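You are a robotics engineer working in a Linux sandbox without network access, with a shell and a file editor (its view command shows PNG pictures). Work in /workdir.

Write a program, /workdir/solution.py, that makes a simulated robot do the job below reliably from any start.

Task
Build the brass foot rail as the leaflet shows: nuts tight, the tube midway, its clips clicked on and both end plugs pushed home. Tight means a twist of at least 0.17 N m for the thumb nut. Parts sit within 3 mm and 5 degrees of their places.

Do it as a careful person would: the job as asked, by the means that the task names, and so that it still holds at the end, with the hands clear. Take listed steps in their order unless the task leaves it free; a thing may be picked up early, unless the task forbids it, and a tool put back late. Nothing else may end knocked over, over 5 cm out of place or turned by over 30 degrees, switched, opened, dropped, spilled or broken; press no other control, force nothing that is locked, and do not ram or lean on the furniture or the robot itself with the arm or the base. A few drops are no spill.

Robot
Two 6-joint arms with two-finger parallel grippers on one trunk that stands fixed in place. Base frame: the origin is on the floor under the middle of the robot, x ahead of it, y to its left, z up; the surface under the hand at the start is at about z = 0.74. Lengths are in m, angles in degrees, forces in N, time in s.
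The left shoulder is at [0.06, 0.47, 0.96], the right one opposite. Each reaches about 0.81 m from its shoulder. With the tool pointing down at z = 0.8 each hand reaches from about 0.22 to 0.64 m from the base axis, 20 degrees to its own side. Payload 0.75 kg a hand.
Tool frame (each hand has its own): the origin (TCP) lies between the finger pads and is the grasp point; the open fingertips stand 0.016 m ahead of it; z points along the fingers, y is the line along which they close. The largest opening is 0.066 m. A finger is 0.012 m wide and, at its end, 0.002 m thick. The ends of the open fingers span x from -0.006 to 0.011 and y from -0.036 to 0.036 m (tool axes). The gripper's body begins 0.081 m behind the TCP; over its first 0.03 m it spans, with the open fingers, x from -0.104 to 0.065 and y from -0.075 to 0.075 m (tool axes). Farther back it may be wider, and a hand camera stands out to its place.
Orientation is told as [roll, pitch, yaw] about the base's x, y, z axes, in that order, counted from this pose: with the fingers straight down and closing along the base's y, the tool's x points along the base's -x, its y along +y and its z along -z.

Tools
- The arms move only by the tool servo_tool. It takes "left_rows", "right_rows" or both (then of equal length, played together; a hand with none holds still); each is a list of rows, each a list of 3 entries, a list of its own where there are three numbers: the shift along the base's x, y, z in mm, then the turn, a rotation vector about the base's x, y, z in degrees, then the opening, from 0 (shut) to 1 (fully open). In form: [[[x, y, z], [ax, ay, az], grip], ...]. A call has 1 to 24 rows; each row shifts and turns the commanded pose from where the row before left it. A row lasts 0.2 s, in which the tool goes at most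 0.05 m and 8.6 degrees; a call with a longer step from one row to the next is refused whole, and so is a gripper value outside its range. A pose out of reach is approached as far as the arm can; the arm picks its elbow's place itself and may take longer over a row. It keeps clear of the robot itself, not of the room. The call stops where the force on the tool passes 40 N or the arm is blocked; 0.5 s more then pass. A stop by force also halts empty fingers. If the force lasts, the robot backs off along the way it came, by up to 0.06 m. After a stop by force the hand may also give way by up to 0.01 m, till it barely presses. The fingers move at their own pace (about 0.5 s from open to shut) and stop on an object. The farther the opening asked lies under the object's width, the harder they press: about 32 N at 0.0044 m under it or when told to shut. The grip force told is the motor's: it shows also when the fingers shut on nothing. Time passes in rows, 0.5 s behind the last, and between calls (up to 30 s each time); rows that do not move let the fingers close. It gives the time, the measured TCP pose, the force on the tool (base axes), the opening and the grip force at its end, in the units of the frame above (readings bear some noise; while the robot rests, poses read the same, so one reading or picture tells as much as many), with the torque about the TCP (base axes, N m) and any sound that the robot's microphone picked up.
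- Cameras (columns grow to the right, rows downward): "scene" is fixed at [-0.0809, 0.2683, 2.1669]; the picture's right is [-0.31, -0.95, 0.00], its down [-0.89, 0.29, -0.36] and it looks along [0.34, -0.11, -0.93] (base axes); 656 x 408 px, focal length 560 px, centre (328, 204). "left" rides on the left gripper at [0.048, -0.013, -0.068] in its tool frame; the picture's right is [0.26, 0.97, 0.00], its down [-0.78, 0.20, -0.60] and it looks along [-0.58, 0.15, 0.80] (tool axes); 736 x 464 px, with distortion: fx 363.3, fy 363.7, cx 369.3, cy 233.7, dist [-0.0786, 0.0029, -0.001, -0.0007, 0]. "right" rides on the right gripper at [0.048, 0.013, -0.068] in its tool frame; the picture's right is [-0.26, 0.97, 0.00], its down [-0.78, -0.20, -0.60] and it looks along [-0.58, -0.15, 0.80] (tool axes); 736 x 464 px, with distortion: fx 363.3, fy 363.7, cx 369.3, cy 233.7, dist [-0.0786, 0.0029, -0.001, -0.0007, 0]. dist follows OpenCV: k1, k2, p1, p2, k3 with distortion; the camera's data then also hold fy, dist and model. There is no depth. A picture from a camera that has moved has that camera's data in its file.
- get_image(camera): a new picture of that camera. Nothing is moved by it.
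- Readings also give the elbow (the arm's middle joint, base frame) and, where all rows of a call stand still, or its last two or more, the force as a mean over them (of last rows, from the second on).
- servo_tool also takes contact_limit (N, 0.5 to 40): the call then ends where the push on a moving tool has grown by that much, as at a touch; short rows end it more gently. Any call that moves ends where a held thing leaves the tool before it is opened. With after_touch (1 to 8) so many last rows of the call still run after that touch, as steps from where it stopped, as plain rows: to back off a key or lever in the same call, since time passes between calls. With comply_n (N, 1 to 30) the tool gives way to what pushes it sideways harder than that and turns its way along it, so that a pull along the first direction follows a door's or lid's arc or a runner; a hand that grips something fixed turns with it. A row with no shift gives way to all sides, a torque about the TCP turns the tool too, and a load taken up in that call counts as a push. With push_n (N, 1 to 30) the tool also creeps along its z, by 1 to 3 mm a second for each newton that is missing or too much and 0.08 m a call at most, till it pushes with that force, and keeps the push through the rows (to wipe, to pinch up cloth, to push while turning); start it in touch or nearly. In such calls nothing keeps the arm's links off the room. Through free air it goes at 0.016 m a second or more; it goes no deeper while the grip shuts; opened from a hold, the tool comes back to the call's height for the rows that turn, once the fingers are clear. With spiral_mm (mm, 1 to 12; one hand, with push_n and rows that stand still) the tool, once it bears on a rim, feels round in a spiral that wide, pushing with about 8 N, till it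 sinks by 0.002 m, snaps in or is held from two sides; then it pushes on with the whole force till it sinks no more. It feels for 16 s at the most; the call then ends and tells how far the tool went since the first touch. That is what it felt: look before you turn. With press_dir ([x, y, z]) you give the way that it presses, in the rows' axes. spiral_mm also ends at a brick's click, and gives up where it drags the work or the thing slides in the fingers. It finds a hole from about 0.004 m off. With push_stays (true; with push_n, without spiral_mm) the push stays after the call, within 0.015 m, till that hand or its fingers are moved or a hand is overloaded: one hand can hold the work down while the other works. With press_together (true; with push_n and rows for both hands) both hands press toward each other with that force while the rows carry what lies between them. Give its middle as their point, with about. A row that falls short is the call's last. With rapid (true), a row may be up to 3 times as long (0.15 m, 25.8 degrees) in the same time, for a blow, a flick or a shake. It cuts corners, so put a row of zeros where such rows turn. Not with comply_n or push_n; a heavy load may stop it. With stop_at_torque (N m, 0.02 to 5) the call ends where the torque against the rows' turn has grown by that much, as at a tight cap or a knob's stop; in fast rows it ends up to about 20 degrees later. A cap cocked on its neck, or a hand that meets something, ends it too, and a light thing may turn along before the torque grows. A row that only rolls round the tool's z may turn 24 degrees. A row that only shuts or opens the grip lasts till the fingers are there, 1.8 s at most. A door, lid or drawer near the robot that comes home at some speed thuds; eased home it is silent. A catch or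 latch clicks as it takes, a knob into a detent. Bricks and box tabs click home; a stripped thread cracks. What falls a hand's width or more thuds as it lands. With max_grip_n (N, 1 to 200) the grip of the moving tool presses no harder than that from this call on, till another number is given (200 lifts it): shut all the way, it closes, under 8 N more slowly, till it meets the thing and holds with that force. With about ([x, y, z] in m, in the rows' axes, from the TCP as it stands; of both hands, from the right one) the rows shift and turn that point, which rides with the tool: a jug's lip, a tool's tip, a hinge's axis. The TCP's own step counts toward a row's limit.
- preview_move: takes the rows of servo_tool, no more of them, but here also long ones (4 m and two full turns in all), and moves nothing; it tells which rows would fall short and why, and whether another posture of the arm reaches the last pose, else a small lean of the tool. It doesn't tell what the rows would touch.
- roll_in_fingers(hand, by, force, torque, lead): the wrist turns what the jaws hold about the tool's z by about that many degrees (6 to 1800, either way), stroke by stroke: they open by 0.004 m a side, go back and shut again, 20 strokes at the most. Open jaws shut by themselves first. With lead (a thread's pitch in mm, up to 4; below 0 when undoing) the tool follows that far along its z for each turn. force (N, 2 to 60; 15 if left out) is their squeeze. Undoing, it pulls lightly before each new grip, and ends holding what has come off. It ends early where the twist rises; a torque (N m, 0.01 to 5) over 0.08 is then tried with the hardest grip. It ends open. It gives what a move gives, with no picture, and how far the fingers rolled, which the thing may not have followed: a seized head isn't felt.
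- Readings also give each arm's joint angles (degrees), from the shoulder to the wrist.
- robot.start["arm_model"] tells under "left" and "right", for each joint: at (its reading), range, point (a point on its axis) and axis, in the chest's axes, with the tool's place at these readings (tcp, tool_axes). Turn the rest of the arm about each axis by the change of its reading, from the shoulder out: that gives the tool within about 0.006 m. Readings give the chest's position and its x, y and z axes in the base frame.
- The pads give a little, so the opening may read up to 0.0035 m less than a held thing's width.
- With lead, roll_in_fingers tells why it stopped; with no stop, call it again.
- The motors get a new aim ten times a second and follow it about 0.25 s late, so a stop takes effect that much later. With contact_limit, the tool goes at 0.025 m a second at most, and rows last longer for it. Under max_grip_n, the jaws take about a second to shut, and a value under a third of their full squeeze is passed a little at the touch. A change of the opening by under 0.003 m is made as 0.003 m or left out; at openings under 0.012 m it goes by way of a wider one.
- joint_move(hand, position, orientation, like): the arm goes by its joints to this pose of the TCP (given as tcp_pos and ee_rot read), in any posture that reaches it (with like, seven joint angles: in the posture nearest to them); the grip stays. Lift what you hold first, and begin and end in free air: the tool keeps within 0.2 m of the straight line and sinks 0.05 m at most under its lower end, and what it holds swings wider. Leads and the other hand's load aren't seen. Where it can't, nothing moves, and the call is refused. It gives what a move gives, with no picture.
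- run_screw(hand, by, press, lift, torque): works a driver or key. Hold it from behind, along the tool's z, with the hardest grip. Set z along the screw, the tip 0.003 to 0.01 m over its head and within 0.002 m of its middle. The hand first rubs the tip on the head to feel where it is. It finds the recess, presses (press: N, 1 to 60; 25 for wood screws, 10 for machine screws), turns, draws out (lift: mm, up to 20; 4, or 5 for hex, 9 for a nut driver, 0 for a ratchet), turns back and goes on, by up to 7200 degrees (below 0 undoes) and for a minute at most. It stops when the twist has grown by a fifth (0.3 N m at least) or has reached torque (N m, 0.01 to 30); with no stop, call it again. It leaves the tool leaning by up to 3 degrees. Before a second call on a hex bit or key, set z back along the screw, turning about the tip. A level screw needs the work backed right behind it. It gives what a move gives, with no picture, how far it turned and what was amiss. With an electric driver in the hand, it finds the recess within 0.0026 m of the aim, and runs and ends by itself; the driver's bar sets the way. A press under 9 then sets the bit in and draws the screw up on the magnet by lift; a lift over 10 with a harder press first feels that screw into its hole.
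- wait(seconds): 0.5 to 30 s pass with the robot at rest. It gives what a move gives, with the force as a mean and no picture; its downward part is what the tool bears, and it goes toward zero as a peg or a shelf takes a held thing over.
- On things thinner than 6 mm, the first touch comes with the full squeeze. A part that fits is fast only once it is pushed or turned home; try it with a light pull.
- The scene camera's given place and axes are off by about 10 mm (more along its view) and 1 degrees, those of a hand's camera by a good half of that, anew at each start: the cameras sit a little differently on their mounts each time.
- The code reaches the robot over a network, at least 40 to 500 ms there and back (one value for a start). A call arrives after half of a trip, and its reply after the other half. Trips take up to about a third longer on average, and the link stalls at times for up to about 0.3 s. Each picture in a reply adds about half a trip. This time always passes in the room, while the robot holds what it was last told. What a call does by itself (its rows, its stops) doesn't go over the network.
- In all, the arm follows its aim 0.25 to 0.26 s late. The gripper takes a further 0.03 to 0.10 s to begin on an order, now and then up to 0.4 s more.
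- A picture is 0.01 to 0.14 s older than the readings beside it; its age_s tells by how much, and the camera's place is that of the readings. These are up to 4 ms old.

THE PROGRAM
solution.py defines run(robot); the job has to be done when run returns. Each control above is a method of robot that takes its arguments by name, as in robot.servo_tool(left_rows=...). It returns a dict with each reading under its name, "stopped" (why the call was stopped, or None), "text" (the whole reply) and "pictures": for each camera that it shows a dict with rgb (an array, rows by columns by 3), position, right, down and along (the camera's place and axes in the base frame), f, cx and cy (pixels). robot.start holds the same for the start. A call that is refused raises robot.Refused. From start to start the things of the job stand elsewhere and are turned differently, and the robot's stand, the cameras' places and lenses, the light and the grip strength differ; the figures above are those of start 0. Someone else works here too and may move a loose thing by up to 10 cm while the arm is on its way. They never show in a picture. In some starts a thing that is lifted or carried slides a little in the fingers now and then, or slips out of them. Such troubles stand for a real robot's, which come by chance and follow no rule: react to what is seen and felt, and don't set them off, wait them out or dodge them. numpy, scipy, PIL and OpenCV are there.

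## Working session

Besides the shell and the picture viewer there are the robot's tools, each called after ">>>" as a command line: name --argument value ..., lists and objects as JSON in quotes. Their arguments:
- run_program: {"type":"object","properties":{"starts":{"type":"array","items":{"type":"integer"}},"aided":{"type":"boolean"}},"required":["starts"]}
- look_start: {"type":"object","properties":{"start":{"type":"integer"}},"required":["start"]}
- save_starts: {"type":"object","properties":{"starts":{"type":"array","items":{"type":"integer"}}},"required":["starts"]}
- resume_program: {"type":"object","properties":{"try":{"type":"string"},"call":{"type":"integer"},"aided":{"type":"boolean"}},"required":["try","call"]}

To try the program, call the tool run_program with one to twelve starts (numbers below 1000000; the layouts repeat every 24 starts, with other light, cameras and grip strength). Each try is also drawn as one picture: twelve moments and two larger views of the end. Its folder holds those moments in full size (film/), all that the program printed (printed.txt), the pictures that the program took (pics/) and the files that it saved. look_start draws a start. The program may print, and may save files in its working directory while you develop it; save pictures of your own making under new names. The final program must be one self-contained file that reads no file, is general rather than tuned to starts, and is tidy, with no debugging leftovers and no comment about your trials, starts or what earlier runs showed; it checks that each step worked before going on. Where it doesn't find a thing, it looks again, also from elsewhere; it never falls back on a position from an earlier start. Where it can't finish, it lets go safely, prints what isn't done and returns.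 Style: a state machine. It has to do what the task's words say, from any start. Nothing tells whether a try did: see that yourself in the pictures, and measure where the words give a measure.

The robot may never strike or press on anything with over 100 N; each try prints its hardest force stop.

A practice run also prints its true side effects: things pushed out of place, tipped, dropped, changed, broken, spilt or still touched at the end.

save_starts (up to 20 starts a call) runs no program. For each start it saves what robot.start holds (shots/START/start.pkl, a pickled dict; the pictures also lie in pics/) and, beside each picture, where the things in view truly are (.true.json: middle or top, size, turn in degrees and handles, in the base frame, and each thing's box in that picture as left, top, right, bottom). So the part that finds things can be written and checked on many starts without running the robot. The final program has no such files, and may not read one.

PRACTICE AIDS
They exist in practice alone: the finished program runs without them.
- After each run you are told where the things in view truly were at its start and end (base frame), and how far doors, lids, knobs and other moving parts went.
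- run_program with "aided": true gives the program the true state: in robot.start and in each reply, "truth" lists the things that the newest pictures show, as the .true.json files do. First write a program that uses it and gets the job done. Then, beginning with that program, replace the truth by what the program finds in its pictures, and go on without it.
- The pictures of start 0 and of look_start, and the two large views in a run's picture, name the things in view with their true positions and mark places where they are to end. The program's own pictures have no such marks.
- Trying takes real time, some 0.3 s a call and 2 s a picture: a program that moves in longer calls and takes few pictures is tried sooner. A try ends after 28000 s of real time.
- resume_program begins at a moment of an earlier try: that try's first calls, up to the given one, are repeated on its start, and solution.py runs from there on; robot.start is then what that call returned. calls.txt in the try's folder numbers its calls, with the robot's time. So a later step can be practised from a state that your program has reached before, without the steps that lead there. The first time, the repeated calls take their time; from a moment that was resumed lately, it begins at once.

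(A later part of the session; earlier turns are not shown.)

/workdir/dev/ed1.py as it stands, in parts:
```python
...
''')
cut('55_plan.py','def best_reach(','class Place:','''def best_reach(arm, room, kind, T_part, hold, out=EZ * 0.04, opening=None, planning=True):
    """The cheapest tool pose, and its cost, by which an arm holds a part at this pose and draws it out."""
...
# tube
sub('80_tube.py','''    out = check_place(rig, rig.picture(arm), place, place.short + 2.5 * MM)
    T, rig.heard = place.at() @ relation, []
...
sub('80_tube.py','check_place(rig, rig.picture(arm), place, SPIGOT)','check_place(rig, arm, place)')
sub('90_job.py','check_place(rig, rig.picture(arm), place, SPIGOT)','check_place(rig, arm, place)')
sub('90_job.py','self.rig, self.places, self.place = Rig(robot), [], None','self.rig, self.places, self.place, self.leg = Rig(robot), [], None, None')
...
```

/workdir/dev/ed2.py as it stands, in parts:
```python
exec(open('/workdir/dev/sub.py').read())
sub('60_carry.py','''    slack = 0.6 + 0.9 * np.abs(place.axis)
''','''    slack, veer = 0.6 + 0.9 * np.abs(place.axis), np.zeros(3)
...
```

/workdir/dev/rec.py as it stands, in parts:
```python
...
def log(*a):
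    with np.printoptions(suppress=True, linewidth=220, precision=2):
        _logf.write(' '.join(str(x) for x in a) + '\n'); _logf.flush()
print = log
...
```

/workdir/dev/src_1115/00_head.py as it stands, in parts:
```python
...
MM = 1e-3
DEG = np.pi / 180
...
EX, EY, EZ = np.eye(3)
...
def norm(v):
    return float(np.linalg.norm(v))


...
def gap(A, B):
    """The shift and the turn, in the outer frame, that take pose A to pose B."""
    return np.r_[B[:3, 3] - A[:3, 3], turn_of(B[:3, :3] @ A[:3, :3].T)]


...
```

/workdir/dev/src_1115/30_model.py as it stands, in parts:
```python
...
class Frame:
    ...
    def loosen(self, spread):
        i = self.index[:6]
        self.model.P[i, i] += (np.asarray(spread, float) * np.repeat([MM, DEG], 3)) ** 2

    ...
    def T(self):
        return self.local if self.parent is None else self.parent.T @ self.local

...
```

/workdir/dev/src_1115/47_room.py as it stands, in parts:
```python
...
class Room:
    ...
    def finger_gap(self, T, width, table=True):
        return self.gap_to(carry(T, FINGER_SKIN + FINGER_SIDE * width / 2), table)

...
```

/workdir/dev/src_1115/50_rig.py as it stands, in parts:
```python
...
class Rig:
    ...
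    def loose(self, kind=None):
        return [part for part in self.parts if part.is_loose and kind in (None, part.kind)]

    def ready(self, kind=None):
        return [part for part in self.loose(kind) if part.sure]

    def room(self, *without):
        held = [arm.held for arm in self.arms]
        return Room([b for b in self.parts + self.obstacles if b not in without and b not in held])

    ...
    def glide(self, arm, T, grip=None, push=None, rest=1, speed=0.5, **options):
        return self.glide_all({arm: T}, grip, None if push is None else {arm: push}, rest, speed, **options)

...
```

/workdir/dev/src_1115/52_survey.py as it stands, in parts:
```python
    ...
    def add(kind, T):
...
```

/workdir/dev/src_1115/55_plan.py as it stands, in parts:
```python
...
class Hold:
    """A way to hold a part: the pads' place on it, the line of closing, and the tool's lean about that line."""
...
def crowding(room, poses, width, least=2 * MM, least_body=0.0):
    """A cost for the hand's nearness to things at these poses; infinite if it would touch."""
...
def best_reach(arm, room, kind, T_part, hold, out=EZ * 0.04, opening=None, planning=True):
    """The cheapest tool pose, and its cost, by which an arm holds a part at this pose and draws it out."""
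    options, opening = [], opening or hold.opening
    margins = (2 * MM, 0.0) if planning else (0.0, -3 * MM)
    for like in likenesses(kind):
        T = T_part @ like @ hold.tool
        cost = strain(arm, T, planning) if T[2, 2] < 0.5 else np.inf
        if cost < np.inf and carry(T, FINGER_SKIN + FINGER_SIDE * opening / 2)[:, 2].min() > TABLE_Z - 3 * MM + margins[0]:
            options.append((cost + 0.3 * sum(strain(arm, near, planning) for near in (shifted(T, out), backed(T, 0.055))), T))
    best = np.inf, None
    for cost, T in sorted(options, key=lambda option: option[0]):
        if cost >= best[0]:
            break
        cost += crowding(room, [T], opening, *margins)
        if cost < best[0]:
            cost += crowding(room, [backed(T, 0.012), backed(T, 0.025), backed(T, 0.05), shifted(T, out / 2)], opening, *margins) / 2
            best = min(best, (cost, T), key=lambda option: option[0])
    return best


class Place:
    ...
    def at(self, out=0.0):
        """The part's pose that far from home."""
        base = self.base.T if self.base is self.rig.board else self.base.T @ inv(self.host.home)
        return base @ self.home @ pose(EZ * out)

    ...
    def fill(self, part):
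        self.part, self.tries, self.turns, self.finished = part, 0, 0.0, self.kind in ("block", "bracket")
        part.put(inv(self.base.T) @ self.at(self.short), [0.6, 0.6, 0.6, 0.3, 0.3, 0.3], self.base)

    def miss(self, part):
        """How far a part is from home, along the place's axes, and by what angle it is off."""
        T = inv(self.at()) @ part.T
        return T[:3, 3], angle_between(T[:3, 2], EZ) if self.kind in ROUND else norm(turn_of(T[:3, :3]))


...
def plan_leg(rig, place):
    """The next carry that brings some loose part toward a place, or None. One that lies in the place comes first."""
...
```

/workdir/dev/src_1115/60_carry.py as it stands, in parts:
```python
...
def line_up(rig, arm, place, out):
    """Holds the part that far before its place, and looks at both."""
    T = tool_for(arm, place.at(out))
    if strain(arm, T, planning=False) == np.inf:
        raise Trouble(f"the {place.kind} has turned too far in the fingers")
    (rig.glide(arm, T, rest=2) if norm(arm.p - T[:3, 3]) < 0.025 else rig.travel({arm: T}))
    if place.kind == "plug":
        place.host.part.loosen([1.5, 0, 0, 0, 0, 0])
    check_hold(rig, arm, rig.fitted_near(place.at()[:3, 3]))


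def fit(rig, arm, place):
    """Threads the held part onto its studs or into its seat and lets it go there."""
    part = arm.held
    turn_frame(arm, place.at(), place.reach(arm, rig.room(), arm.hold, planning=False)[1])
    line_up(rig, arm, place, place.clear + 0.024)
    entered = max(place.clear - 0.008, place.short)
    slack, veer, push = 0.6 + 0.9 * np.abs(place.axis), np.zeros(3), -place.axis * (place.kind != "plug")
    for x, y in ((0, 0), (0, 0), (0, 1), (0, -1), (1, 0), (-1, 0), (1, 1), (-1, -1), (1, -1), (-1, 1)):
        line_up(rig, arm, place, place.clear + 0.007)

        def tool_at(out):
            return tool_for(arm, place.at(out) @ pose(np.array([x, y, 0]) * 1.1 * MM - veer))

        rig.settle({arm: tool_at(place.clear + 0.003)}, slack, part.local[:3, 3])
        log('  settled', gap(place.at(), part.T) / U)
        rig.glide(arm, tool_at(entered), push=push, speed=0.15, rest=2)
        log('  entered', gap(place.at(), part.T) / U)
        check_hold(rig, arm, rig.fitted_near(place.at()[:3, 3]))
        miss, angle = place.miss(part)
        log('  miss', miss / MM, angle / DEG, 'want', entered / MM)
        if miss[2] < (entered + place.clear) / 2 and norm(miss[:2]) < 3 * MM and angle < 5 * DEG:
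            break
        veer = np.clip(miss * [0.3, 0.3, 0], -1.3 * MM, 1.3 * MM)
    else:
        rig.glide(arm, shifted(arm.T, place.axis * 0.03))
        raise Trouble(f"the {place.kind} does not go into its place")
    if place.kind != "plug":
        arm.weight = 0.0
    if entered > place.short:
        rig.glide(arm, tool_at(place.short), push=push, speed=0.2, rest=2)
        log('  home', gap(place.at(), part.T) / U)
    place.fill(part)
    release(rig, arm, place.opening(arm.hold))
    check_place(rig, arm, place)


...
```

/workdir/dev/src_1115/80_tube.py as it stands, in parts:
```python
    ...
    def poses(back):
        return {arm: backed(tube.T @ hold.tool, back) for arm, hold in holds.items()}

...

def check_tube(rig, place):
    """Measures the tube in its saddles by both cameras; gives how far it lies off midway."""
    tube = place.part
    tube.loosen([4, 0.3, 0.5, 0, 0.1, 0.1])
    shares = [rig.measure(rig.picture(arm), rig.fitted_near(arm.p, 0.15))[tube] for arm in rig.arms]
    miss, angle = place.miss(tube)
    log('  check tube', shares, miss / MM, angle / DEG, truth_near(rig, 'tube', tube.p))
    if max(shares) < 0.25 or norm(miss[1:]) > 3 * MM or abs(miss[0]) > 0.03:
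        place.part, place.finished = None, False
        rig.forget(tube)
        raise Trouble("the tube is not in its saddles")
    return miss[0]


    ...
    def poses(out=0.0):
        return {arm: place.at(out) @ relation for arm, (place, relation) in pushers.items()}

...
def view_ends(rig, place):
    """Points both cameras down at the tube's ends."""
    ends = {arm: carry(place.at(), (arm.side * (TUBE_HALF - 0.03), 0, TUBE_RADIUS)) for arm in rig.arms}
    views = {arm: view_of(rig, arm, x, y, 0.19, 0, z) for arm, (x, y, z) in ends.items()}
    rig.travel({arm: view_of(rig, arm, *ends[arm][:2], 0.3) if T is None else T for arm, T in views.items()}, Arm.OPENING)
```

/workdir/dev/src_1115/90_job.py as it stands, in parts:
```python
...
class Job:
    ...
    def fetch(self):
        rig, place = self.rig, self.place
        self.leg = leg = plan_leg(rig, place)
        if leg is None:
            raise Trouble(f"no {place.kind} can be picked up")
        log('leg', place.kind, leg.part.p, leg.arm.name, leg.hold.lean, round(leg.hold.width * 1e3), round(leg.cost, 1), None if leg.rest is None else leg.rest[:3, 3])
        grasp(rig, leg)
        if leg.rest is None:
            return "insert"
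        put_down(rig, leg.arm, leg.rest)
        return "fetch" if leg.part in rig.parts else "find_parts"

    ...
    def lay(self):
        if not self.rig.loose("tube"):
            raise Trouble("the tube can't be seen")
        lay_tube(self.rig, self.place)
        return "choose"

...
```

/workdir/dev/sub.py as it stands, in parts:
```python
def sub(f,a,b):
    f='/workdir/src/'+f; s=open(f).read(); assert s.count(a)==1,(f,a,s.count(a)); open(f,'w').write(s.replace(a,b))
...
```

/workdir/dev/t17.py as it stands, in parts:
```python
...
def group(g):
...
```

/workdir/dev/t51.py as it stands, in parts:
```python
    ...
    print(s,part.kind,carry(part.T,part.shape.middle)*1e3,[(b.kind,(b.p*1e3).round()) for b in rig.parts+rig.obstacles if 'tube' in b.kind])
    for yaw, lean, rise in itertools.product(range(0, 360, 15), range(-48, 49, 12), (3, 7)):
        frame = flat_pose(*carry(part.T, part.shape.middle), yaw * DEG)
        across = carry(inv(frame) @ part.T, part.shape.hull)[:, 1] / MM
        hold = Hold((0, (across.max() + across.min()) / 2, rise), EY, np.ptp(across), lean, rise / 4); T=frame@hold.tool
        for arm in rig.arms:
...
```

```bash
cd /workdir; cat > /tmp/ed.py <<'E'
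exec(open('/workdir/dev/sub.py').read())
sub('80_tube.py','''            if cost < best[0]:
                cost += crowding(room, poses + [backed''','''            if cost < best[0] and room.finger_gap(poses[0], hold.opening) > 2 * MM:
                cost += crowding(room, poses + [backed''')
sub('80_tube.py','''    tube.loosen([4, 0.3, 0.5, 0, 0.1, 0.1])''','''    tube.loosen([slide, 0.3, 0.5, 0, 0.1, 0.1])''')
sub('80_tube.py','''def check_tube(rig, place):
    """Measures the tube in its saddles by both cameras; gives how far it lies off midway."""''','''def check_tube(rig, place, slide=4):
    """Measures the tube in its saddles by both cameras, allowing for a slide in mm; gives how far it lies off midway."""''')
sub('80_tube.py','''abs(miss[0]) > 0.03:''','''abs(miss[0]) > 0.06:''')
sub('55_plan.py','''    for yaw, lean, rise in itertools.product(range(0, 360, 15), range(-48, 49, 12), (3, 7)):''','''    for yaw, lean, (aside, rise) in itertools.product(range(0, 360, 15), range(-48, 49, 12), ((0, 3), (0, 7), (5, 3), (-5, 3))):''')
sub('55_plan.py','''Hold((0, (across.max() + across.min()) / 2, rise), EY, np.ptp(across), lean, rise / 4)''','''Hold((aside, (across.max() + across.min()) / 2, rise), EY, np.ptp(across), lean, (abs(aside) + rise) / 4)''')
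sub('90_job.py','''        self.leg = leg = plan_leg(rig, place)
        if leg is None:
''','''        if place.kind == "plug":
            view_ends(rig, place.host)
            check_tube(rig, place.host, 10)
        self.leg = leg = plan_leg(rig, place)
        if leg is None:
            for part in rig.loose(place.kind):
                part.sure = False
            rig.dropped.add(place.kind)
''')
sub('90_job.py','''        if not self.rig.loose("tube"):''','''        if not self.rig.ready("tube"):''')
sub('60_carry.py','''    slack, veer, push = 0.6 + 0.9 * np.abs(place.axis), np.zeros(3), -place.axis * (place.kind != "plug")
''','''    push, play = (0 * EZ, 2 * MM) if place.kind == "plug" else (-EZ, 3 * MM)
    slack, veer = 0.6 + 0.9 * np.abs(place.axis), np.zeros(3)
''')
sub('60_carry.py','''        if miss[2] < (entered + place.clear) / 2 and norm(miss[:2]) < 3 * MM and angle < 5 * DEG:
            break
        veer''','''        if miss[2] < (entered + place.clear) / 2 and norm(miss[:2]) < play and angle < 5 * DEG:
            if place.kind != "plug":
                arm.weight = 0.0
            if entered > place.short:
                rig.glide(arm, tool_at(place.short), push=push, speed=0.2, rest=2)
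                log('  home', gap(place.at(), part.T) / U)
            if place.kind != "plug" or norm(place.miss(part)[0][:2]) < 3 * MM:
                break
        veer''')
sub('60_carry.py','''    if place.kind != "plug":
        arm.weight = 0.0
    if entered > place.short:
        rig.glide(arm, tool_at(place.short), push=push, speed=0.2, rest=2)
        log('  home', gap(place.at(), part.T) / U)
    place.fill(part)''','''    place.fill(part)''')
E
python3 /tmp/ed.py; export OMP_NUM_THREADS=1; python3 dev/t51.py 036 9 | tail -1; grep -B7 -A2 -m1 "fetch: the hand does not" runs/036_start12/log.txt | cut -c1-170;  grep -B7 -A6 -m1 "can't be made out" runs/036_start23/log.txt | cut -c1-170; grep -B7 -A8 -m1 "plug is not where" runs/036_start20/log.txt | cut -c1-170; head -c 600 runs/036_start23/calls.txt; grep -h -A40 FLIPPED runs/036_start2[023]/log.txt | grep "height\|^stroke\|^==" | cut -c1-150 | head -20
```

```text
[]
    option plug [ 561.53 -474.97  785.  ] [ 0.  0. -1.] [0.18 0.18 0.2 ] [154 195 149] -> [ 565.01 -472.27  791.34] [ 0.16  0.03 -0.99]
    option plug [ 588.67 -471.89  754.03] [-0.98 -0.1   0.14] [0.69 0.78 0.72] [114  92 121] -> [ 588.33 -471.96  754.91] [-0.98 -0.1   0.15]
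  new plug 3 0.64 [ 566.19 -474.19  758.25] [-0.98 -0.1   0.15] [([0.565, -0.471, 0.758], 63.0, 82, [0.733, 0.784])]
== clear plug11 call 593 clock 1091 cpu 159 n 176
== fetch plug11 call 593 clock 1091 cpu 159 n 176
leg plug [ 0.59 -0.47  0.75] right 40 38 4.8 [ 0.26 -0.03  0.74]
  approach plug right 0.63 [ 1.1   0.46  0.29 -0.15  0.09  0.26]
fetch: the hand does not get to where it is sent
== recover plug11 call 605 clock 1113 cpu 161 n 176
== find_parts plug11 call 606 clock 1115 cpu 161 n 176
    trial 2.5 0.39 [-0.43 -0.24  0.39  0.28 -0.18  0.38]
  hold plug 0.39 [-0.4  -0.15  0.35  0.01 -0.13  0.03] width 0.0362
== insert plug11 call 636 clock 1368 cpu 109 n 170
    trial 0.15 0.19 [ 0.    0.    0.    0.    0.01 -0.  ]
    trial 1.5 0.29 [-1.61 -0.1  -1.05  0.58 -1.73  0.02]
    trial 2.5 0.31 [-1.89 -0.72 -0.8   1.97 -1.91 -0.09]
  hold plug 0.19 [ 0.    0.    0.    0.    0.01 -0.  ] width 0.0362
insert: the plug can't be made out in the fingers
== recover plug11 call 639 clock 1378 cpu 110 n 170
    trial 0.15 0.33 [-0.83  0.02 -0.29  0.23  0.51 -0.1 ]
    trial 1.5 0.44 [-2.48 -0.42 -0.2   1.08 -2.42 -0.24]
    trial 2.5 0.45 [-2.49 -1.   -0.16  2.12 -2.42 -0.49]
  hold plug 0.44 [-2.48 -0.42 -0.2   1.08 -2.42 -0.24] width 0.036
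  put down [ 0.36 -0.79 -0.07 -0.13 -0.01 -0.06]
HEARD snap
  press (0, 9, 0) 12 [-0.84  1.64  0.41  0.43  0.45 -0.05] [-8.9  6.4 15.8] offset 0.00947074139898276
  check clip [('board', 0.81), ('block', 0.51), ('bracket', 0.69), ('nut', 0.0), ('tube', 0.64), ('clip', 0.61)] [-0.26 -0.24 -0.67] 0.318263876866435
== fetch plug10 call 622 clock 1242 cpu 136 n 170
leg plug [ 0.52 -0.39  0.74] right 12 38 0.6 None
  approach plug right 0.0 [0. 0. 0. 0. 0. 0.]
  approach plug right 0.0 [0. 0. 0. 0. 0. 0.]
fetch: the plug is not where it was
== recover plug10 call 627 clock 1251 cpu 137 n 170
== find_parts plug10 call 627 clock 1251 cpu 137 n 170
  examine plug [ 518.39 -391.45  762.48] 3 pictures 1 options []
search ['plug']
  new plug 1 0.76 [ 432.5  -367.56  762.5 ] [0. 0. 1.] [([0.427, -0.365, 0.762], 169.0, 0, [0.74, 0.785])]
== clear plug10 call 638 clock 1272 cpu 138 n 170
== fetch plug10 call 638 clock 1272 cpu 139 n 170
leg plug [ 0.43 -0.37  0.74] right 0 38 0.4 None
1 1.0 s joint_move
2 2.1 s joint_move
3 5.2 s servo_tool
4 5.7 s get_image
5 6.5 s get_image
6 7.2 s get_image
7 10.8 s servo_tool
8 11.3 s get_image
9 12.8 s get_image
10 16.3 s servo_tool
11 16.7 s get_image
12 17.6 s get_image
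13 23.1 s servo_tool
14 23.5 s get_image
15 24.5 s get_image
16 30.1 s servo_tool
17 30.5 s get_image
18 31.9 s get_image
19 35.8 s servo_tool
20 36.2 s get_image
21 37.1 s get_image
22 40.1 s servo_tool
23 40.5 s get_image
24 41.3 s get_image
25 44.0 s servo_tool
26 44.5 s get_image
27 57.2 s servo_tool
28 57.6 s get_image
29 60.2 s servo_tool
30 61.7 s servo_tool
31== tighten nut4 call 203 clock 328 cpu 44 n 164
stroke right -12 303 447 1.3
  height -0.2 turns 0.0 [([0.51, -0.115, 0.792], -113.0, 180, [0.786, 0.798])]
  height -0.0 turns 4.0 [([0.51, -0.115, 0.792], -103.0, 180, [0.786, 0.798])]
  height 0.1 turns 7.99 [([0.51, -0.114, 0.792], -105.0, 180, [0.786, 0.798])]
  height -0.4 turns 8.63 [([0.511, -0.115, 0.792], 27.0, 180, [0.786, 0.798])]
== tighten nut6 call 299 clock 495 cpu 56 n 176
stroke left 6 87 252 1.0
  height 3.0 turns 0.0 [([0.51, 0.155, 0.792], 50.0, 180, [0.786, 0.798])]
  height 2.2 turns 3.66 [([0.51, 0.155, 0.792], 174.0, 180, [0.786, 0.798])]
  height 1.9 turns 7.32 [([0.51, 0.155, 0.792], -57.0, 180, [0.786, 0.798])]
  height 2.0 turns 7.98 [([0.51, 0.155, 0.792], 65.0, 180, [0.786, 0.798])]
== tighten nut7 call 316 clock 597 cpu 65 n 158
stroke left -12 93 258 1.1
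  height 1.3 turns 0.0 [([0.51, 0.255, 0.792], 129.0, 180, [0.786, 0.798])]
  height 0.9 turns 3.66 [([0.509, 0.255, 0.792], -99.0, 180, [0.786, 0.798])]
  height 1.0 turns 7.32 [([0.51, 0.254, 0.792], 49.0, 180, [0.786, 0.798])]
  height 0.9 turns 7.98 [([0.511, 0.255, 0.792], 174.0, 180, [0.786, 0.798])]
```

```bash
cd /workdir; for s in 20 22 23; do grep -h -A75 FLIPPED runs/036_start$s/log.txt | awk '/^== [fl]/{exit} /stroke|height|STOP|HEARD/' | cut -c1-150 | awk 'NR<5 || NR>19'; echo; done; grep -h -B14 FLIPPED runs/036_start20/log.txt | grep -v trial | cut -c1-200
```

```text
stroke right -12 303 447 1.3
  height -0.2 turns 0.0 [([0.51, -0.115, 0.792], -113.0, 180, [0.786, 0.798])]
    stroke 144 of 144 0.2 from [ 1.53 -0.25  0.51] w 0.0202 M [ 0.06 -0.03  0.08] end [-0.51 -0.15  0.56]
    stroke 144 of 144 0.2 from [ 0.45 -0.72 -1.77] w 0.0202 M [ 0.12 -0.04  0.08] end [-0.51  0.6  -1.79]
    stroke 144 of 144 0.2 from [ 0.64 -0.57 -1.21] w 0.02 M [ 0.1  -0.03  0.11] end [ 0.17  0.15 -1.06]
    stroke 144 of 144 0.2 from [ 1.29 -0.26  0.28] w 0.02 M [ 0.09 -0.03  0.08] end [0.22 0.44 0.17]
    stroke 144 of 144 0.2 from [-0.74 -0.89 -1.49] w 0.0202 M [ 0.1  -0.07  0.09] end [ 0.56  0.34 -1.55]
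    stroke 144 of 144 0.2 from [ 1.07  0.23 -0.93] w 0.0202 M [ 0.16 -0.07  0.09] end [-0.42  0.52 -0.93]
  height 0.1 turns 7.99 [([0.51, -0.114, 0.792], -105.0, 180, [0.786, 0.798])]
    stroke 57 of 58 0.3 from [-0.4   0.67 -0.27] w 0.0202 M [-0.04  0.18  0.13] end [0.48 1.04 0.03]
    stroke 57 of 58 0.28 from [ 0.59  0.33 -0.93] w 0.0208 M [-0.04  0.12  0.11] end [ 0.57  0.23 -0.42]
    stroke 57 of 58 0.24 from [ 1.5   0.64 -1.02] w 0.0203 M [0.   0.12 0.09] end [ 0.47 -0.46 -1.2 ]
    stroke 57 of 58 0.2 from [ 1.22 -0.17 -0.29] w 0.0206 M [-0.08  0.01  0.16] end [ 0.37 -0.39 -0.26]
  height -0.4 turns 8.63 [([0.511, -0.115, 0.792], 27.0, 180, [0.786, 0.798])]
    stroke 144 of 144 0.2 from [-0.42 -0.51  0.76] w 0.0206 M [ 0.09 -0.01  0.1 ] end [0.31 0.2  0.5 ]
    stroke 144 of 144 0.2 from [ 0.45 -1.37 -0.69] w 0.0208 M [ 0.11 -0.01  0.1 ] end [-1.26  0.16 -0.95]
    stroke 144 of 144 0.2 from [-1.05 -1.59 -1.88] w 0.0208 M [0.09 0.02 0.07] end [-0.65  0.76 -1.4 ]
    stroke 144 of 144 0.2 from [-1.06 -1.29 -1.2 ] w 0.0206 M [ 0.02 -0.07  0.04] end [-0.27  0.77 -1.17]
    stroke 144 of 144 0.2 from [ 0.24 -0.77 -0.52] w 0.0204 M [ 0.11 -0.02  0.09] end [-1.09  0.07 -0.47]
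    stroke 144 of 144 0.2 from [-0.23 -0.47 -0.79] w 0.0204 M [0.16 0.03 0.07] end [-0.3   0.72 -0.77]
    stroke 144 of 144 0.2 from [ 0.36 -0.37 -1.11] w 0.0203 M [ 0.1  -0.04  0.06] end [-1.22 -0.02 -0.99]
    stroke 144 of 144 0.2 from [-0.96 -0.58 -0.62] w 0.0202 M [ 0.05 -0.04  0.07] end [-1.16 -0.3  -1.06]
    stroke 143 of 144 0.2 from [-0.55 -1.07 -0.29] w 0.0202 M [0.08 0.03 0.06] end [-0.8   0.19 -0.19]
    stroke 144 of 144 0.2 from [-0.89 -0.66 -0.44] w 0.0202 M [ 0.09 -0.03  0.1 ] end [-0.41 -0.02 -0.39]
  height -0.3 turns 12.62 [([0.51, -0.115, 0.792], 36.0, 180, [0.786, 0.798])]
    stroke 57 of 58 0.3 from [ 1.15 -0.67  1.9 ] w 0.0202 M [0.01 0.14 0.09] end [ 0.35 -1.1  -1.14]
    stroke 57 of 58 0.28 from [-0.29 -1.14  1.47] w 0.0206 M [-0.02  0.08  0.09] end [ 0.36 -0.62  1.31]
    stroke 58 of 58 0.24 from [-0.78 -1.07 -0.72] w 0.0206 M [-0.03  0.07  0.11] end [-0.15 -0.13 -0.76]
    stroke 57 of 58 0.2 from [-0.53 -1.35 -0.37] w 0.0202 M [0.01 0.08 0.09] end [ 0.11 -0.51 -0.14]

stroke left 6 87 252 1.0
  height 3.0 turns 0.0 [([0.51, 0.155, 0.792], 50.0, 180, [0.786, 0.798])]
    stroke 165 of 165 0.2 from [ 0.94 -0.52  0.17] w 0.0207 M [0.07 0.09 0.13] end [ 0.19 -0.61 -0.16]
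    stroke 165 of 165 0.2 from [ 1.31 -0.35 -1.31] w 0.0207 M [ 0.02 -0.06  0.07] end [-0.62 -0.11 -1.29]
  height 1.9 turns 7.32 [([0.51, 0.155, 0.792], -57.0, 180, [0.786, 0.798])]
    stroke 60 of 60 0.3 from [ 1.44 -0.59  3.12] w 0.0209 M [-0.07  0.05  0.1 ] end [ 0.1  -1.35  3.18]
    stroke 60 of 60 0.28 from [ 0.88 -0.98  2.65] w 0.0209 M [-0.02  0.13  0.15] end [ 0.95 -1.5   2.32]
    stroke 59 of 60 0.24 from [ 0.58  1.16 -0.33] w 0.0202 M [0.04 0.07 0.12] end [-0.5  -0.38 -0.58]
    stroke 60 of 60 0.2 from [-0.83 -0.64  0.16] w 0.0209 M [0.16 0.03 0.04] end [-0.26 -0.13  0.16]
  height 2.0 turns 7.98 [([0.51, 0.155, 0.792], 65.0, 180, [0.786, 0.798])]
    stroke 165 of 165 0.2 from [ 0.22  1.14 -0.87] w 0.0205 M [0.08 0.04 0.11] end [-0.14  0.17 -1.42]
    stroke 164 of 165 0.2 from [ 0.57  0.85 -0.57] w 0.0203 M [0.09 0.06 0.06] end [-0.68 -0.11 -0.65]
    stroke 164 of 165 0.2 from [-0.93 -0.16  0.73] w 0.0209 M [0.09 0.   0.08] end [ 0.66 -0.22  0.69]
    stroke 164 of 165 0.2 from [-0.41  0.45  0.55] w 0.0202 M [-0.03 -0.11  0.06] end [0.46 0.11 0.46]
    stroke 165 of 165 0.2 from [ 0.49  0.04 -0.14] w 0.0209 M [0.08 0.03 0.08] end [-0.49 -0.54 -0.06]
    stroke 165 of 165 0.2 from [ 0.68 -1.25  0.55] w 0.0205 M [0.14 0.05 0.08] end [-0.39 -0.77  0.16]
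    stroke 165 of 165 0.2 from [1.3  1.35 0.57] w 0.0205 M [0.08 0.02 0.08] end [-0.57 -0.74  0.55]
    stroke 165 of 165 0.2 from [ 0.8  -0.25  1.77] w 0.0209 M [0.13 0.06 0.09] end [-0.13 -0.75  1.58]
  height 2.4 turns 11.64 [([0.511, 0.155, 0.792], -175.0, 180, [0.786, 0.798])]
    stroke 60 of 60 0.3 from [-0.92  0.98 -1.06] w 0.0202 M [0.22 0.1  0.1 ] end [-0.41  0.44 -1.27]
    stroke 60 of 60 0.28 from [-0.96  0.85  0.46] w 0.0209 M [0.09 0.25 0.12] end [-0.39  0.21  0.22]
    stroke 59 of 60 0.24 from [-1.    0.04 -0.35] w 0.0205 M [-0.09 -0.05  0.11] end [-1.43  0.74 -0.25]
    stroke 60 of 60 0.2 from [-0.1  -0.95  0.25] w 0.0205 M [-0.01  0.11  0.1 ] end [-0.69  0.32 -0.16]

stroke left -12 93 258 1.1
  height 1.3 turns 0.0 [([0.51, 0.255, 0.792], 129.0, 180, [0.786, 0.798])]
    stroke 165 of 165 0.2 from [-0.69  0.45 -0.34] w 0.0206 M [-0.03 -0.07  0.14] end [ 0.56  0.41 -0.39]
    stroke 165 of 165 0.2 from [ 0.19 -0.52 -0.36] w 0.0204 M [-0.01 -0.18  0.08] end [-0.41  0.44 -0.56]
  height 1.0 turns 7.32 [([0.51, 0.254, 0.792], 49.0, 180, [0.786, 0.798])]
    stroke 60 of 60 0.3 from [-1.35  0.46  0.01] w 0.0209 M [ 0.01 -0.08  0.05] end [0.13 1.42 0.07]
    stroke 60 of 60 0.28 from [-1.16 -0.09 -0.05] w 0.0202 M [ 0.04 -0.09  0.08] end [-0.77  1.01 -0.42]
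    stroke 60 of 60 0.24 from [-0.74 -1.22  0.17] w 0.0204 M [ 0.05 -0.1   0.09] end [ 0.08  0.81 -0.02]
    stroke 60 of 60 0.2 from [-0.54  0.1   0.66] w 0.0209 M [-0.04 -0.02  0.06] end [0.81 1.07 0.5 ]
  height 0.9 turns 7.98 [([0.511, 0.255, 0.792], 174.0, 180, [0.786, 0.798])]
    stroke 165 of 165 0.2 from [-0.61  1.1  -0.32] w 0.0202 M [-0.08 -0.07  0.15] end [ 0.69  0.72 -0.43]
    stroke 165 of 165 0.2 from [ 0.77  0.39 -0.03] w 0.0206 M [-0.06 -0.06  0.13] end [-0.77 -0.41  0.09]
    stroke 165 of 165 0.2 from [-0.07  0.9  -0.16] w 0.0202 M [-0.1  -0.07  0.17] end [-0.32  0.4  -0.22]
    stroke 165 of 165 0.2 from [-0.71  0.31  0.48] w 0.0206 M [ 0.01 -0.11  0.07] end [ 0.4  -0.12  0.28]
    stroke 165 of 165 0.2 from [-1.37 -0.21  0.64] w 0.0206 M [-0.07 -0.05  0.11] end [1.06 0.76 0.5 ]
    stroke 165 of 165 0.2 from [-0.94 -0.61  0.77] w 0.0202 M [-0.04 -0.09  0.13] end [-0.1   0.41  0.48]
    stroke 165 of 165 0.2 from [-0.64 -0.22  1.16] w 0.0209 M [-0.09 -0.05  0.12] end [-0.1   0.36  0.8 ]
    stroke 165 of 165 0.2 from [-0.34  0.18  0.47] w 0.0202 M [-0.08 -0.06  0.17] end [-0.37 -0.04  0.5 ]
  height 1.0 turns 11.65 [([0.51, 0.255, 0.792], -61.0, 180, [0.786, 0.798])]
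    stroke 60 of 60 0.3 from [-0.77  0.07  0.99] w 0.0209 M [ 0.   -0.08  0.06] end [0.14 0.17 0.94]
    stroke 59 of 60 0.28 from [-0.01 -0.01  1.27] w 0.0206 M [ 0.02 -0.09  0.1 ] end [-0.3   0.33  0.96]
    stroke 60 of 60 0.24 from [-0.74 -1.4   1.65] w 0.0202 M [-0.08  0.    0.06] end [0.14 0.03 1.67]
    stroke 60 of 60 0.2 from [ 0.28 -0.63  0.77] w 0.0209 M [ 0.01 -0.02  0.08] end [ 0.24 -0.59  1.17]

  hold nut 0.75 [-0.05 -0.02  0.03 -0.03 -0.13  0.03] width 0.0202
  hold nut 0.75 [-0.    0.01  0.03 -0.09 -0.01  0.01] width 0.0202
  settled [-0.18  0.67 19.15  0.29 -0.25 -0.11]
  entered [ 0.15  0.05  8.54 -0.   -0.3   0.14]
  hold nut 0.75 [-0.01  0.    0.01 -0.01 -0.04  0.02] width 0.0202
  miss [-0.23  0.34  8.41] 0.2551786579258725 want 7.600000000000001
  check nut [('board', 0.76), ('bracket', 0.72), ('block', 0.59), ('nut', 0.79)] [-0.97  0.48  1.92] 0.33411570082474445
placed nut [([0.51, -0.115, 0.792], -113.0, 180, [0.786, 0.798])]
FLIPPED NUT
```

```bash
cd /workdir; python3 - <<'E'
import glob,re,numpy as np
H=[];T=[];C=[]
for d in sorted(glob.glob('runs/03[34]_start*')):
    last=None;turn=0;st=''
    for l in open(d+'/log.txt'):
        if l.startswith('=='):
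            if last is not None: T.append((round(turn,1),d[5:])); last=None
            st=l
        m=re.match(r'  height (\S+) turns (\S+)',l)
        if m:
            last=l; turn=float(m.group(2))
            if turn==0: H.append(float(m.group(1)))
        if l.startswith('  check nut') and 'insert' in st: C.append(float(re.findall(r'\[([^\[\]]*)\]',l)[-1].split()[2]))
print(len(H),np.percentile(H,[0,2,10,50,90,100]),np.percentile(C,[0,2,10,50,90,100])); print(sorted(T)[:4],sorted(T)[-6:])
E
grep -h "^placed nut" runs/036_start*/log.txt | grep -o ", [0-9]*, \[0.7" | sort | uniq -c; for s in 20 22 23 1 9 12 6 11 17 21 7; do grep -B3 "^placed nut.*, 180, " runs/036_start$s/log.txt | grep "check nut" | grep -o "\[[^(]*\] [0-9.]*$"; done
```

```text
85 [5.3   5.468 5.64  6.3   7.76  8.8  ] [ 5.37   5.4    5.708  7.13   9.167 14.27 ]
[(0.0, '033_start13'), (0.0, '034_start10'), (0.0, '034_start15'), (0.0, '034_start17')] [(7.2, '033_start13'), (7.2, '033_start7'), (7.2, '034_start6'), (8.0, '034_start19'), (8.4, '034_start17'), (15.9, '033_start7')]
     22 , 0, [0.7
      3 , 180, [0.7
[-0.97  0.48  1.92] 0.33411570082474445
[ 0.62 -0.42  3.95] 0.05164574723456508
[0.9  0.39 4.03] 0.4599965228170074
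```

```bash
cd /workdir; grep "height\|^== tighten\|^tighten\|^stroke" runs/033_start7/log.txt | cut -c1-120 | head -34; grep -A3 "height" runs/034_start17/log.txt | grep -B8 -A4 "turns 8.4" | cut -c1-140
```

```text
== tighten nut4 call 175 clock 287 cpu 33 n 164
stroke right -12 297 447 1.2
  height 6.5 turns 0.0 [([0.56, -0.265, 0.798], -56.0, 0, [0.792, 0.804])]
  height 2.8 turns 3.74 [([0.56, -0.265, 0.794], 73.0, 0, [0.788, 0.8])]
  height 0.1 turns 6.27 [([0.56, -0.265, 0.792], -72.0, 0, [0.786, 0.798])]
== tighten nut5 call 278 clock 515 cpu 38 n 164
stroke right 12 270 321 3.5
  height 7.7 turns 0.0 [([0.56, -0.165, 0.798], -18.0, 0, [0.792, 0.804])]
  height 5.6 turns 3.7 [([0.56, -0.165, 0.798], -155.0, 0, [0.792, 0.804])]
  height 4.1 turns 7.39 [([0.56, -0.165, 0.797], -155.0, 0, [0.791, 0.803])]
  height 4.5 turns 7.96 [([0.56, -0.165, 0.796], 131.0, 0, [0.79, 0.802])]
  height 4.3 turns 11.65 [([0.56, -0.165, 0.795], -18.0, 0, [0.789, 0.801])]
  height 2.4 turns 12.21 [([0.56, -0.165, 0.795], -164.0, 0, [0.789, 0.801])]
  height 0.7 turns 15.89 [([0.56, -0.165, 0.793], -159.0, 0, [0.787, 0.799])]
== tighten nut6 call 788 clock 1463 cpu 54 n 164
stroke right -42 15 81 3.8
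  height 6.2 turns 0.0 [([0.56, 0.005, 0.798], -33.0, 0, [0.792, 0.804])]
  height 2.9 turns 3.68 [([0.56, 0.005, 0.794], 120.0, 0, [0.788, 0.8])]
tighten: the fingers lost the nut
== tighten nut6 call 921 clock 1708 cpu 57 n 164
stroke right -42 15 81 3.8
  height 1.0 turns 5.15 [([0.56, 0.005, 0.793], -64.0, 0, [0.787, 0.799])]
  height 0.2 turns 6.68 [([0.56, 0.005, 0.792], -50.0, 0, [0.786, 0.798])]
tighten: the fingers lost the nut
== tighten nut6 call 993 clock 1836 cpu 60 n 164
stroke right -42 15 81 3.8
  height 0.2 turns 6.83 [([0.56, 0.005, 0.792], -50.0, 0, [0.786, 0.798])]
  height 0.3 turns 6.89 [([0.56, 0.005, 0.792], -50.0, 0, [0.786, 0.798])]
== tighten nut7 call 1059 clock 1952 cpu 71 n 164
stroke left -24 93 186 2.2
  height 6.0 turns 0.0 [([0.56, 0.105, 0.798], -48.0, 0, [0.792, 0.804])]
  height 2.4 turns 3.61 [([0.56, 0.105, 0.794], 88.0, 0, [0.788, 0.8])]
  height -0.0 turns 7.22 [([0.56, 0.105, 0.792], -69.0, 0, [0.786, 0.798])]
    stroke 87 of 87 0.2 from [0.12 0.46 0.57] w 0.0204 M [ 0.   -0.03  0.13] end [ 0.48 -0.62  0.17]
    stroke 87 of 87 0.2 from [0.59 0.67 0.42] w 0.0207 M [ 0.02 -0.17  0.17] end [ 0.3  -0.64  0.46]
--
  height 0.6 turns 5.33 [([0.51, -0.015, 0.793], 137.0, 0, [0.787, 0.799])]
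  straddle [ 0.19  0.51 -0.22 -0.06 -0.27 -0.02]
    stroke 87 of 87 0.2 from [ 0.19  0.51 -0.22] w 0.0201 M [-0.01 -0.23  0.13] end [ 0.28 -0.55 -0.53]
  ADRIFT left [-0.06  0.23 -0.49  0.06  0.36  0.05]
--
  height -0.3 turns 8.41 [([0.51, -0.015, 0.792], -140.0, 0, [0.786, 0.798])]
  straddle [-0.33  1.92 -0.45  0.31 -0.01 -0.01]
    stroke 58 of 58 0.3 from [-0.18 -0.09  1.64] w 0.0207 M [-0.03 -0.05  0.06] end [0.03 0.94 1.34]
    stroke 58 of 58 0.28 from [ 0.98  0.79 -0.83] w 0.0207 M [-0.02 -0.14  0.1 ] end [-0.88  2.29 -0.69]
--
```

```bash
cd /workdir; python3 - <<'E'
import glob,re,numpy as np
for d in sorted(glob.glob('runs/03[34]_start*')):
    L=open(d+'/log.txt').read().split('\n== '); out=[]
    for b in L:
        if b.startswith('tighten') and 'tighten:' not in b and 'height' in b:
            tail=b[b.rindex('  height'):]; m=re.match(r'  height (\S+) turns (\S+) \[\(\[\S+, \S+, (\S+)\]',tail)
            s=re.findall(r'stroke (\d+) of (\d+) (\S+)',tail)
            if m: out.append(f"h{m.group(1)} z{m.group(3)[3:]} "+'+'.join(a for a,_,_ in s)+f"@{s[-1][2] if s else ''}"+('' if 'torque grew' in tail else '!!'))
    print(d[5:],' | '.join(out))
E
```

```text
033_start0 h-0.0 z92 49@0.3 | h0.1 z92 58+58+28@0.24 | h2.6 z92 60+5@0.28 | h-0.0 z92 60+60+41@0.24
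033_start1 h-0.3 z92 58+12@0.28 | h1.2 z92 59+38@0.28 | h0.6 z92 55+24@0.28 | h0.4 z92 61+30@0.28
033_start10 h-0.5 z92 53@0.3 | h2.2 z92 9@0.3 | h1.1 z92 17+18+17+17@0.2
033_start11 h-0.2 z92 19@0.3 | h0.0 z92 56+15@0.28 | h1.9 z92 60+10@0.28 | h0.3 z92 60+46@0.28
033_start13 h-0.0 z92 63+6@0.28 | h-0.4 z92 54+51@0.28 | h0.7 z92 56+35@0.28 | h0.6 z92 58+59+36@0.24
033_start19 
033_start2 h-0.2 z92 61+25@0.28 | h0.1 z92 60+59+6@0.24 | h1.9 z92 14@0.3 | h0.2 z92 60+60+37@0.24
033_start3 h0.1 z92 30@0.3
033_start4 h0.2 z92 30@0.3
033_start5 h-0.6 z92 58+58+21@0.24 | h-0.0 z92 55+56+53@0.24 | h2.9 z92 60+8@0.28 | h-0.1 z92 60+59+59+19@0.2
033_start7 h0.1 z92 60+32@0.28 | h0.7 z93 51+51+51+50@0.2!! | h0.3 z92 21@0.3 | h-0.0 z92 62+62+62+1@0.2
033_start9 h-0.4 z92 22@0.3 | h0.6 z92 59+28@0.28 | h2.3 z92 35@0.3 | h-0.1 z92 60+59+26@0.24
034_start10 h0.4 z92 31@0.3 | h1.6 z92 7@0.3 | h1.3 z92 17+18+17+3@0.2 | h-0.2 z92 54+13@0.28
034_start12 h-0.2 z92 59+59+5@0.24 | h1.8 z92 59+59+59+13@0.2 | h0.5 z92 62+62+62+23@0.2 | h-0.1 z92 60+59+59+8@0.2
034_start14 h-0.0 z92 62+2@0.28 | h-0.1 z92 30@0.3 | h1.5 z92 59+11@0.28 | h-0.0 z92 60+60+32@0.24
034_start15 h0.1 z92 24@0.3 | h-0.2 z92 29@0.3 | h1.0 z92 8@0.3 | h0.3 z92 11@0.3
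034_start16 h-0.2 z92 17@0.3 | h-0.2 z92 3@0.3 | h2.3 z92 17@0.3 | h-0.0 z92 59+10@0.28
034_start17 h-0.1 z92 33@0.3 | h-0.3 z92 58+58+58+32@0.2 | h2.2 z92 60+59+32@0.24
034_start18 h-0.3 z92 7@0.3 | h2.1 z92 18@0.3 | h0.1 z92 56+21@0.28 | h0.0 z92 60+30@0.28
034_start19 h-0.1 z92 54+10@0.28 | h0.8 z92 24+24+23+2@0.2 | h-0.6 z92 18+18+17+12@0.2 | h-0.3 z92 60+60+30@0.24
034_start3 h0.4 z92 10@0.3 | h-0.4 z92 60+37@0.28 | h1.9 z92 17@0.3 | h-0.2 z92 43@0.3
034_start4 h0.3 z92 19@0.3 | h-0.2 z92 16@0.3 | h0.3 z92 28@0.3
034_start6 h0.0 z92 60+26@0.28 | h-0.3 z92 45+44+45+9@0.2 | h2.0 z92 35+35@0.28 | h0.1 z92 57+56@0.28
034_start8 h0.0 z92 57+4@0.28 | h0.1 z92 55+55+21@0.24 | h2.3 z92 59+10@0.28 | h0.1 z92 59+42@0.28
```

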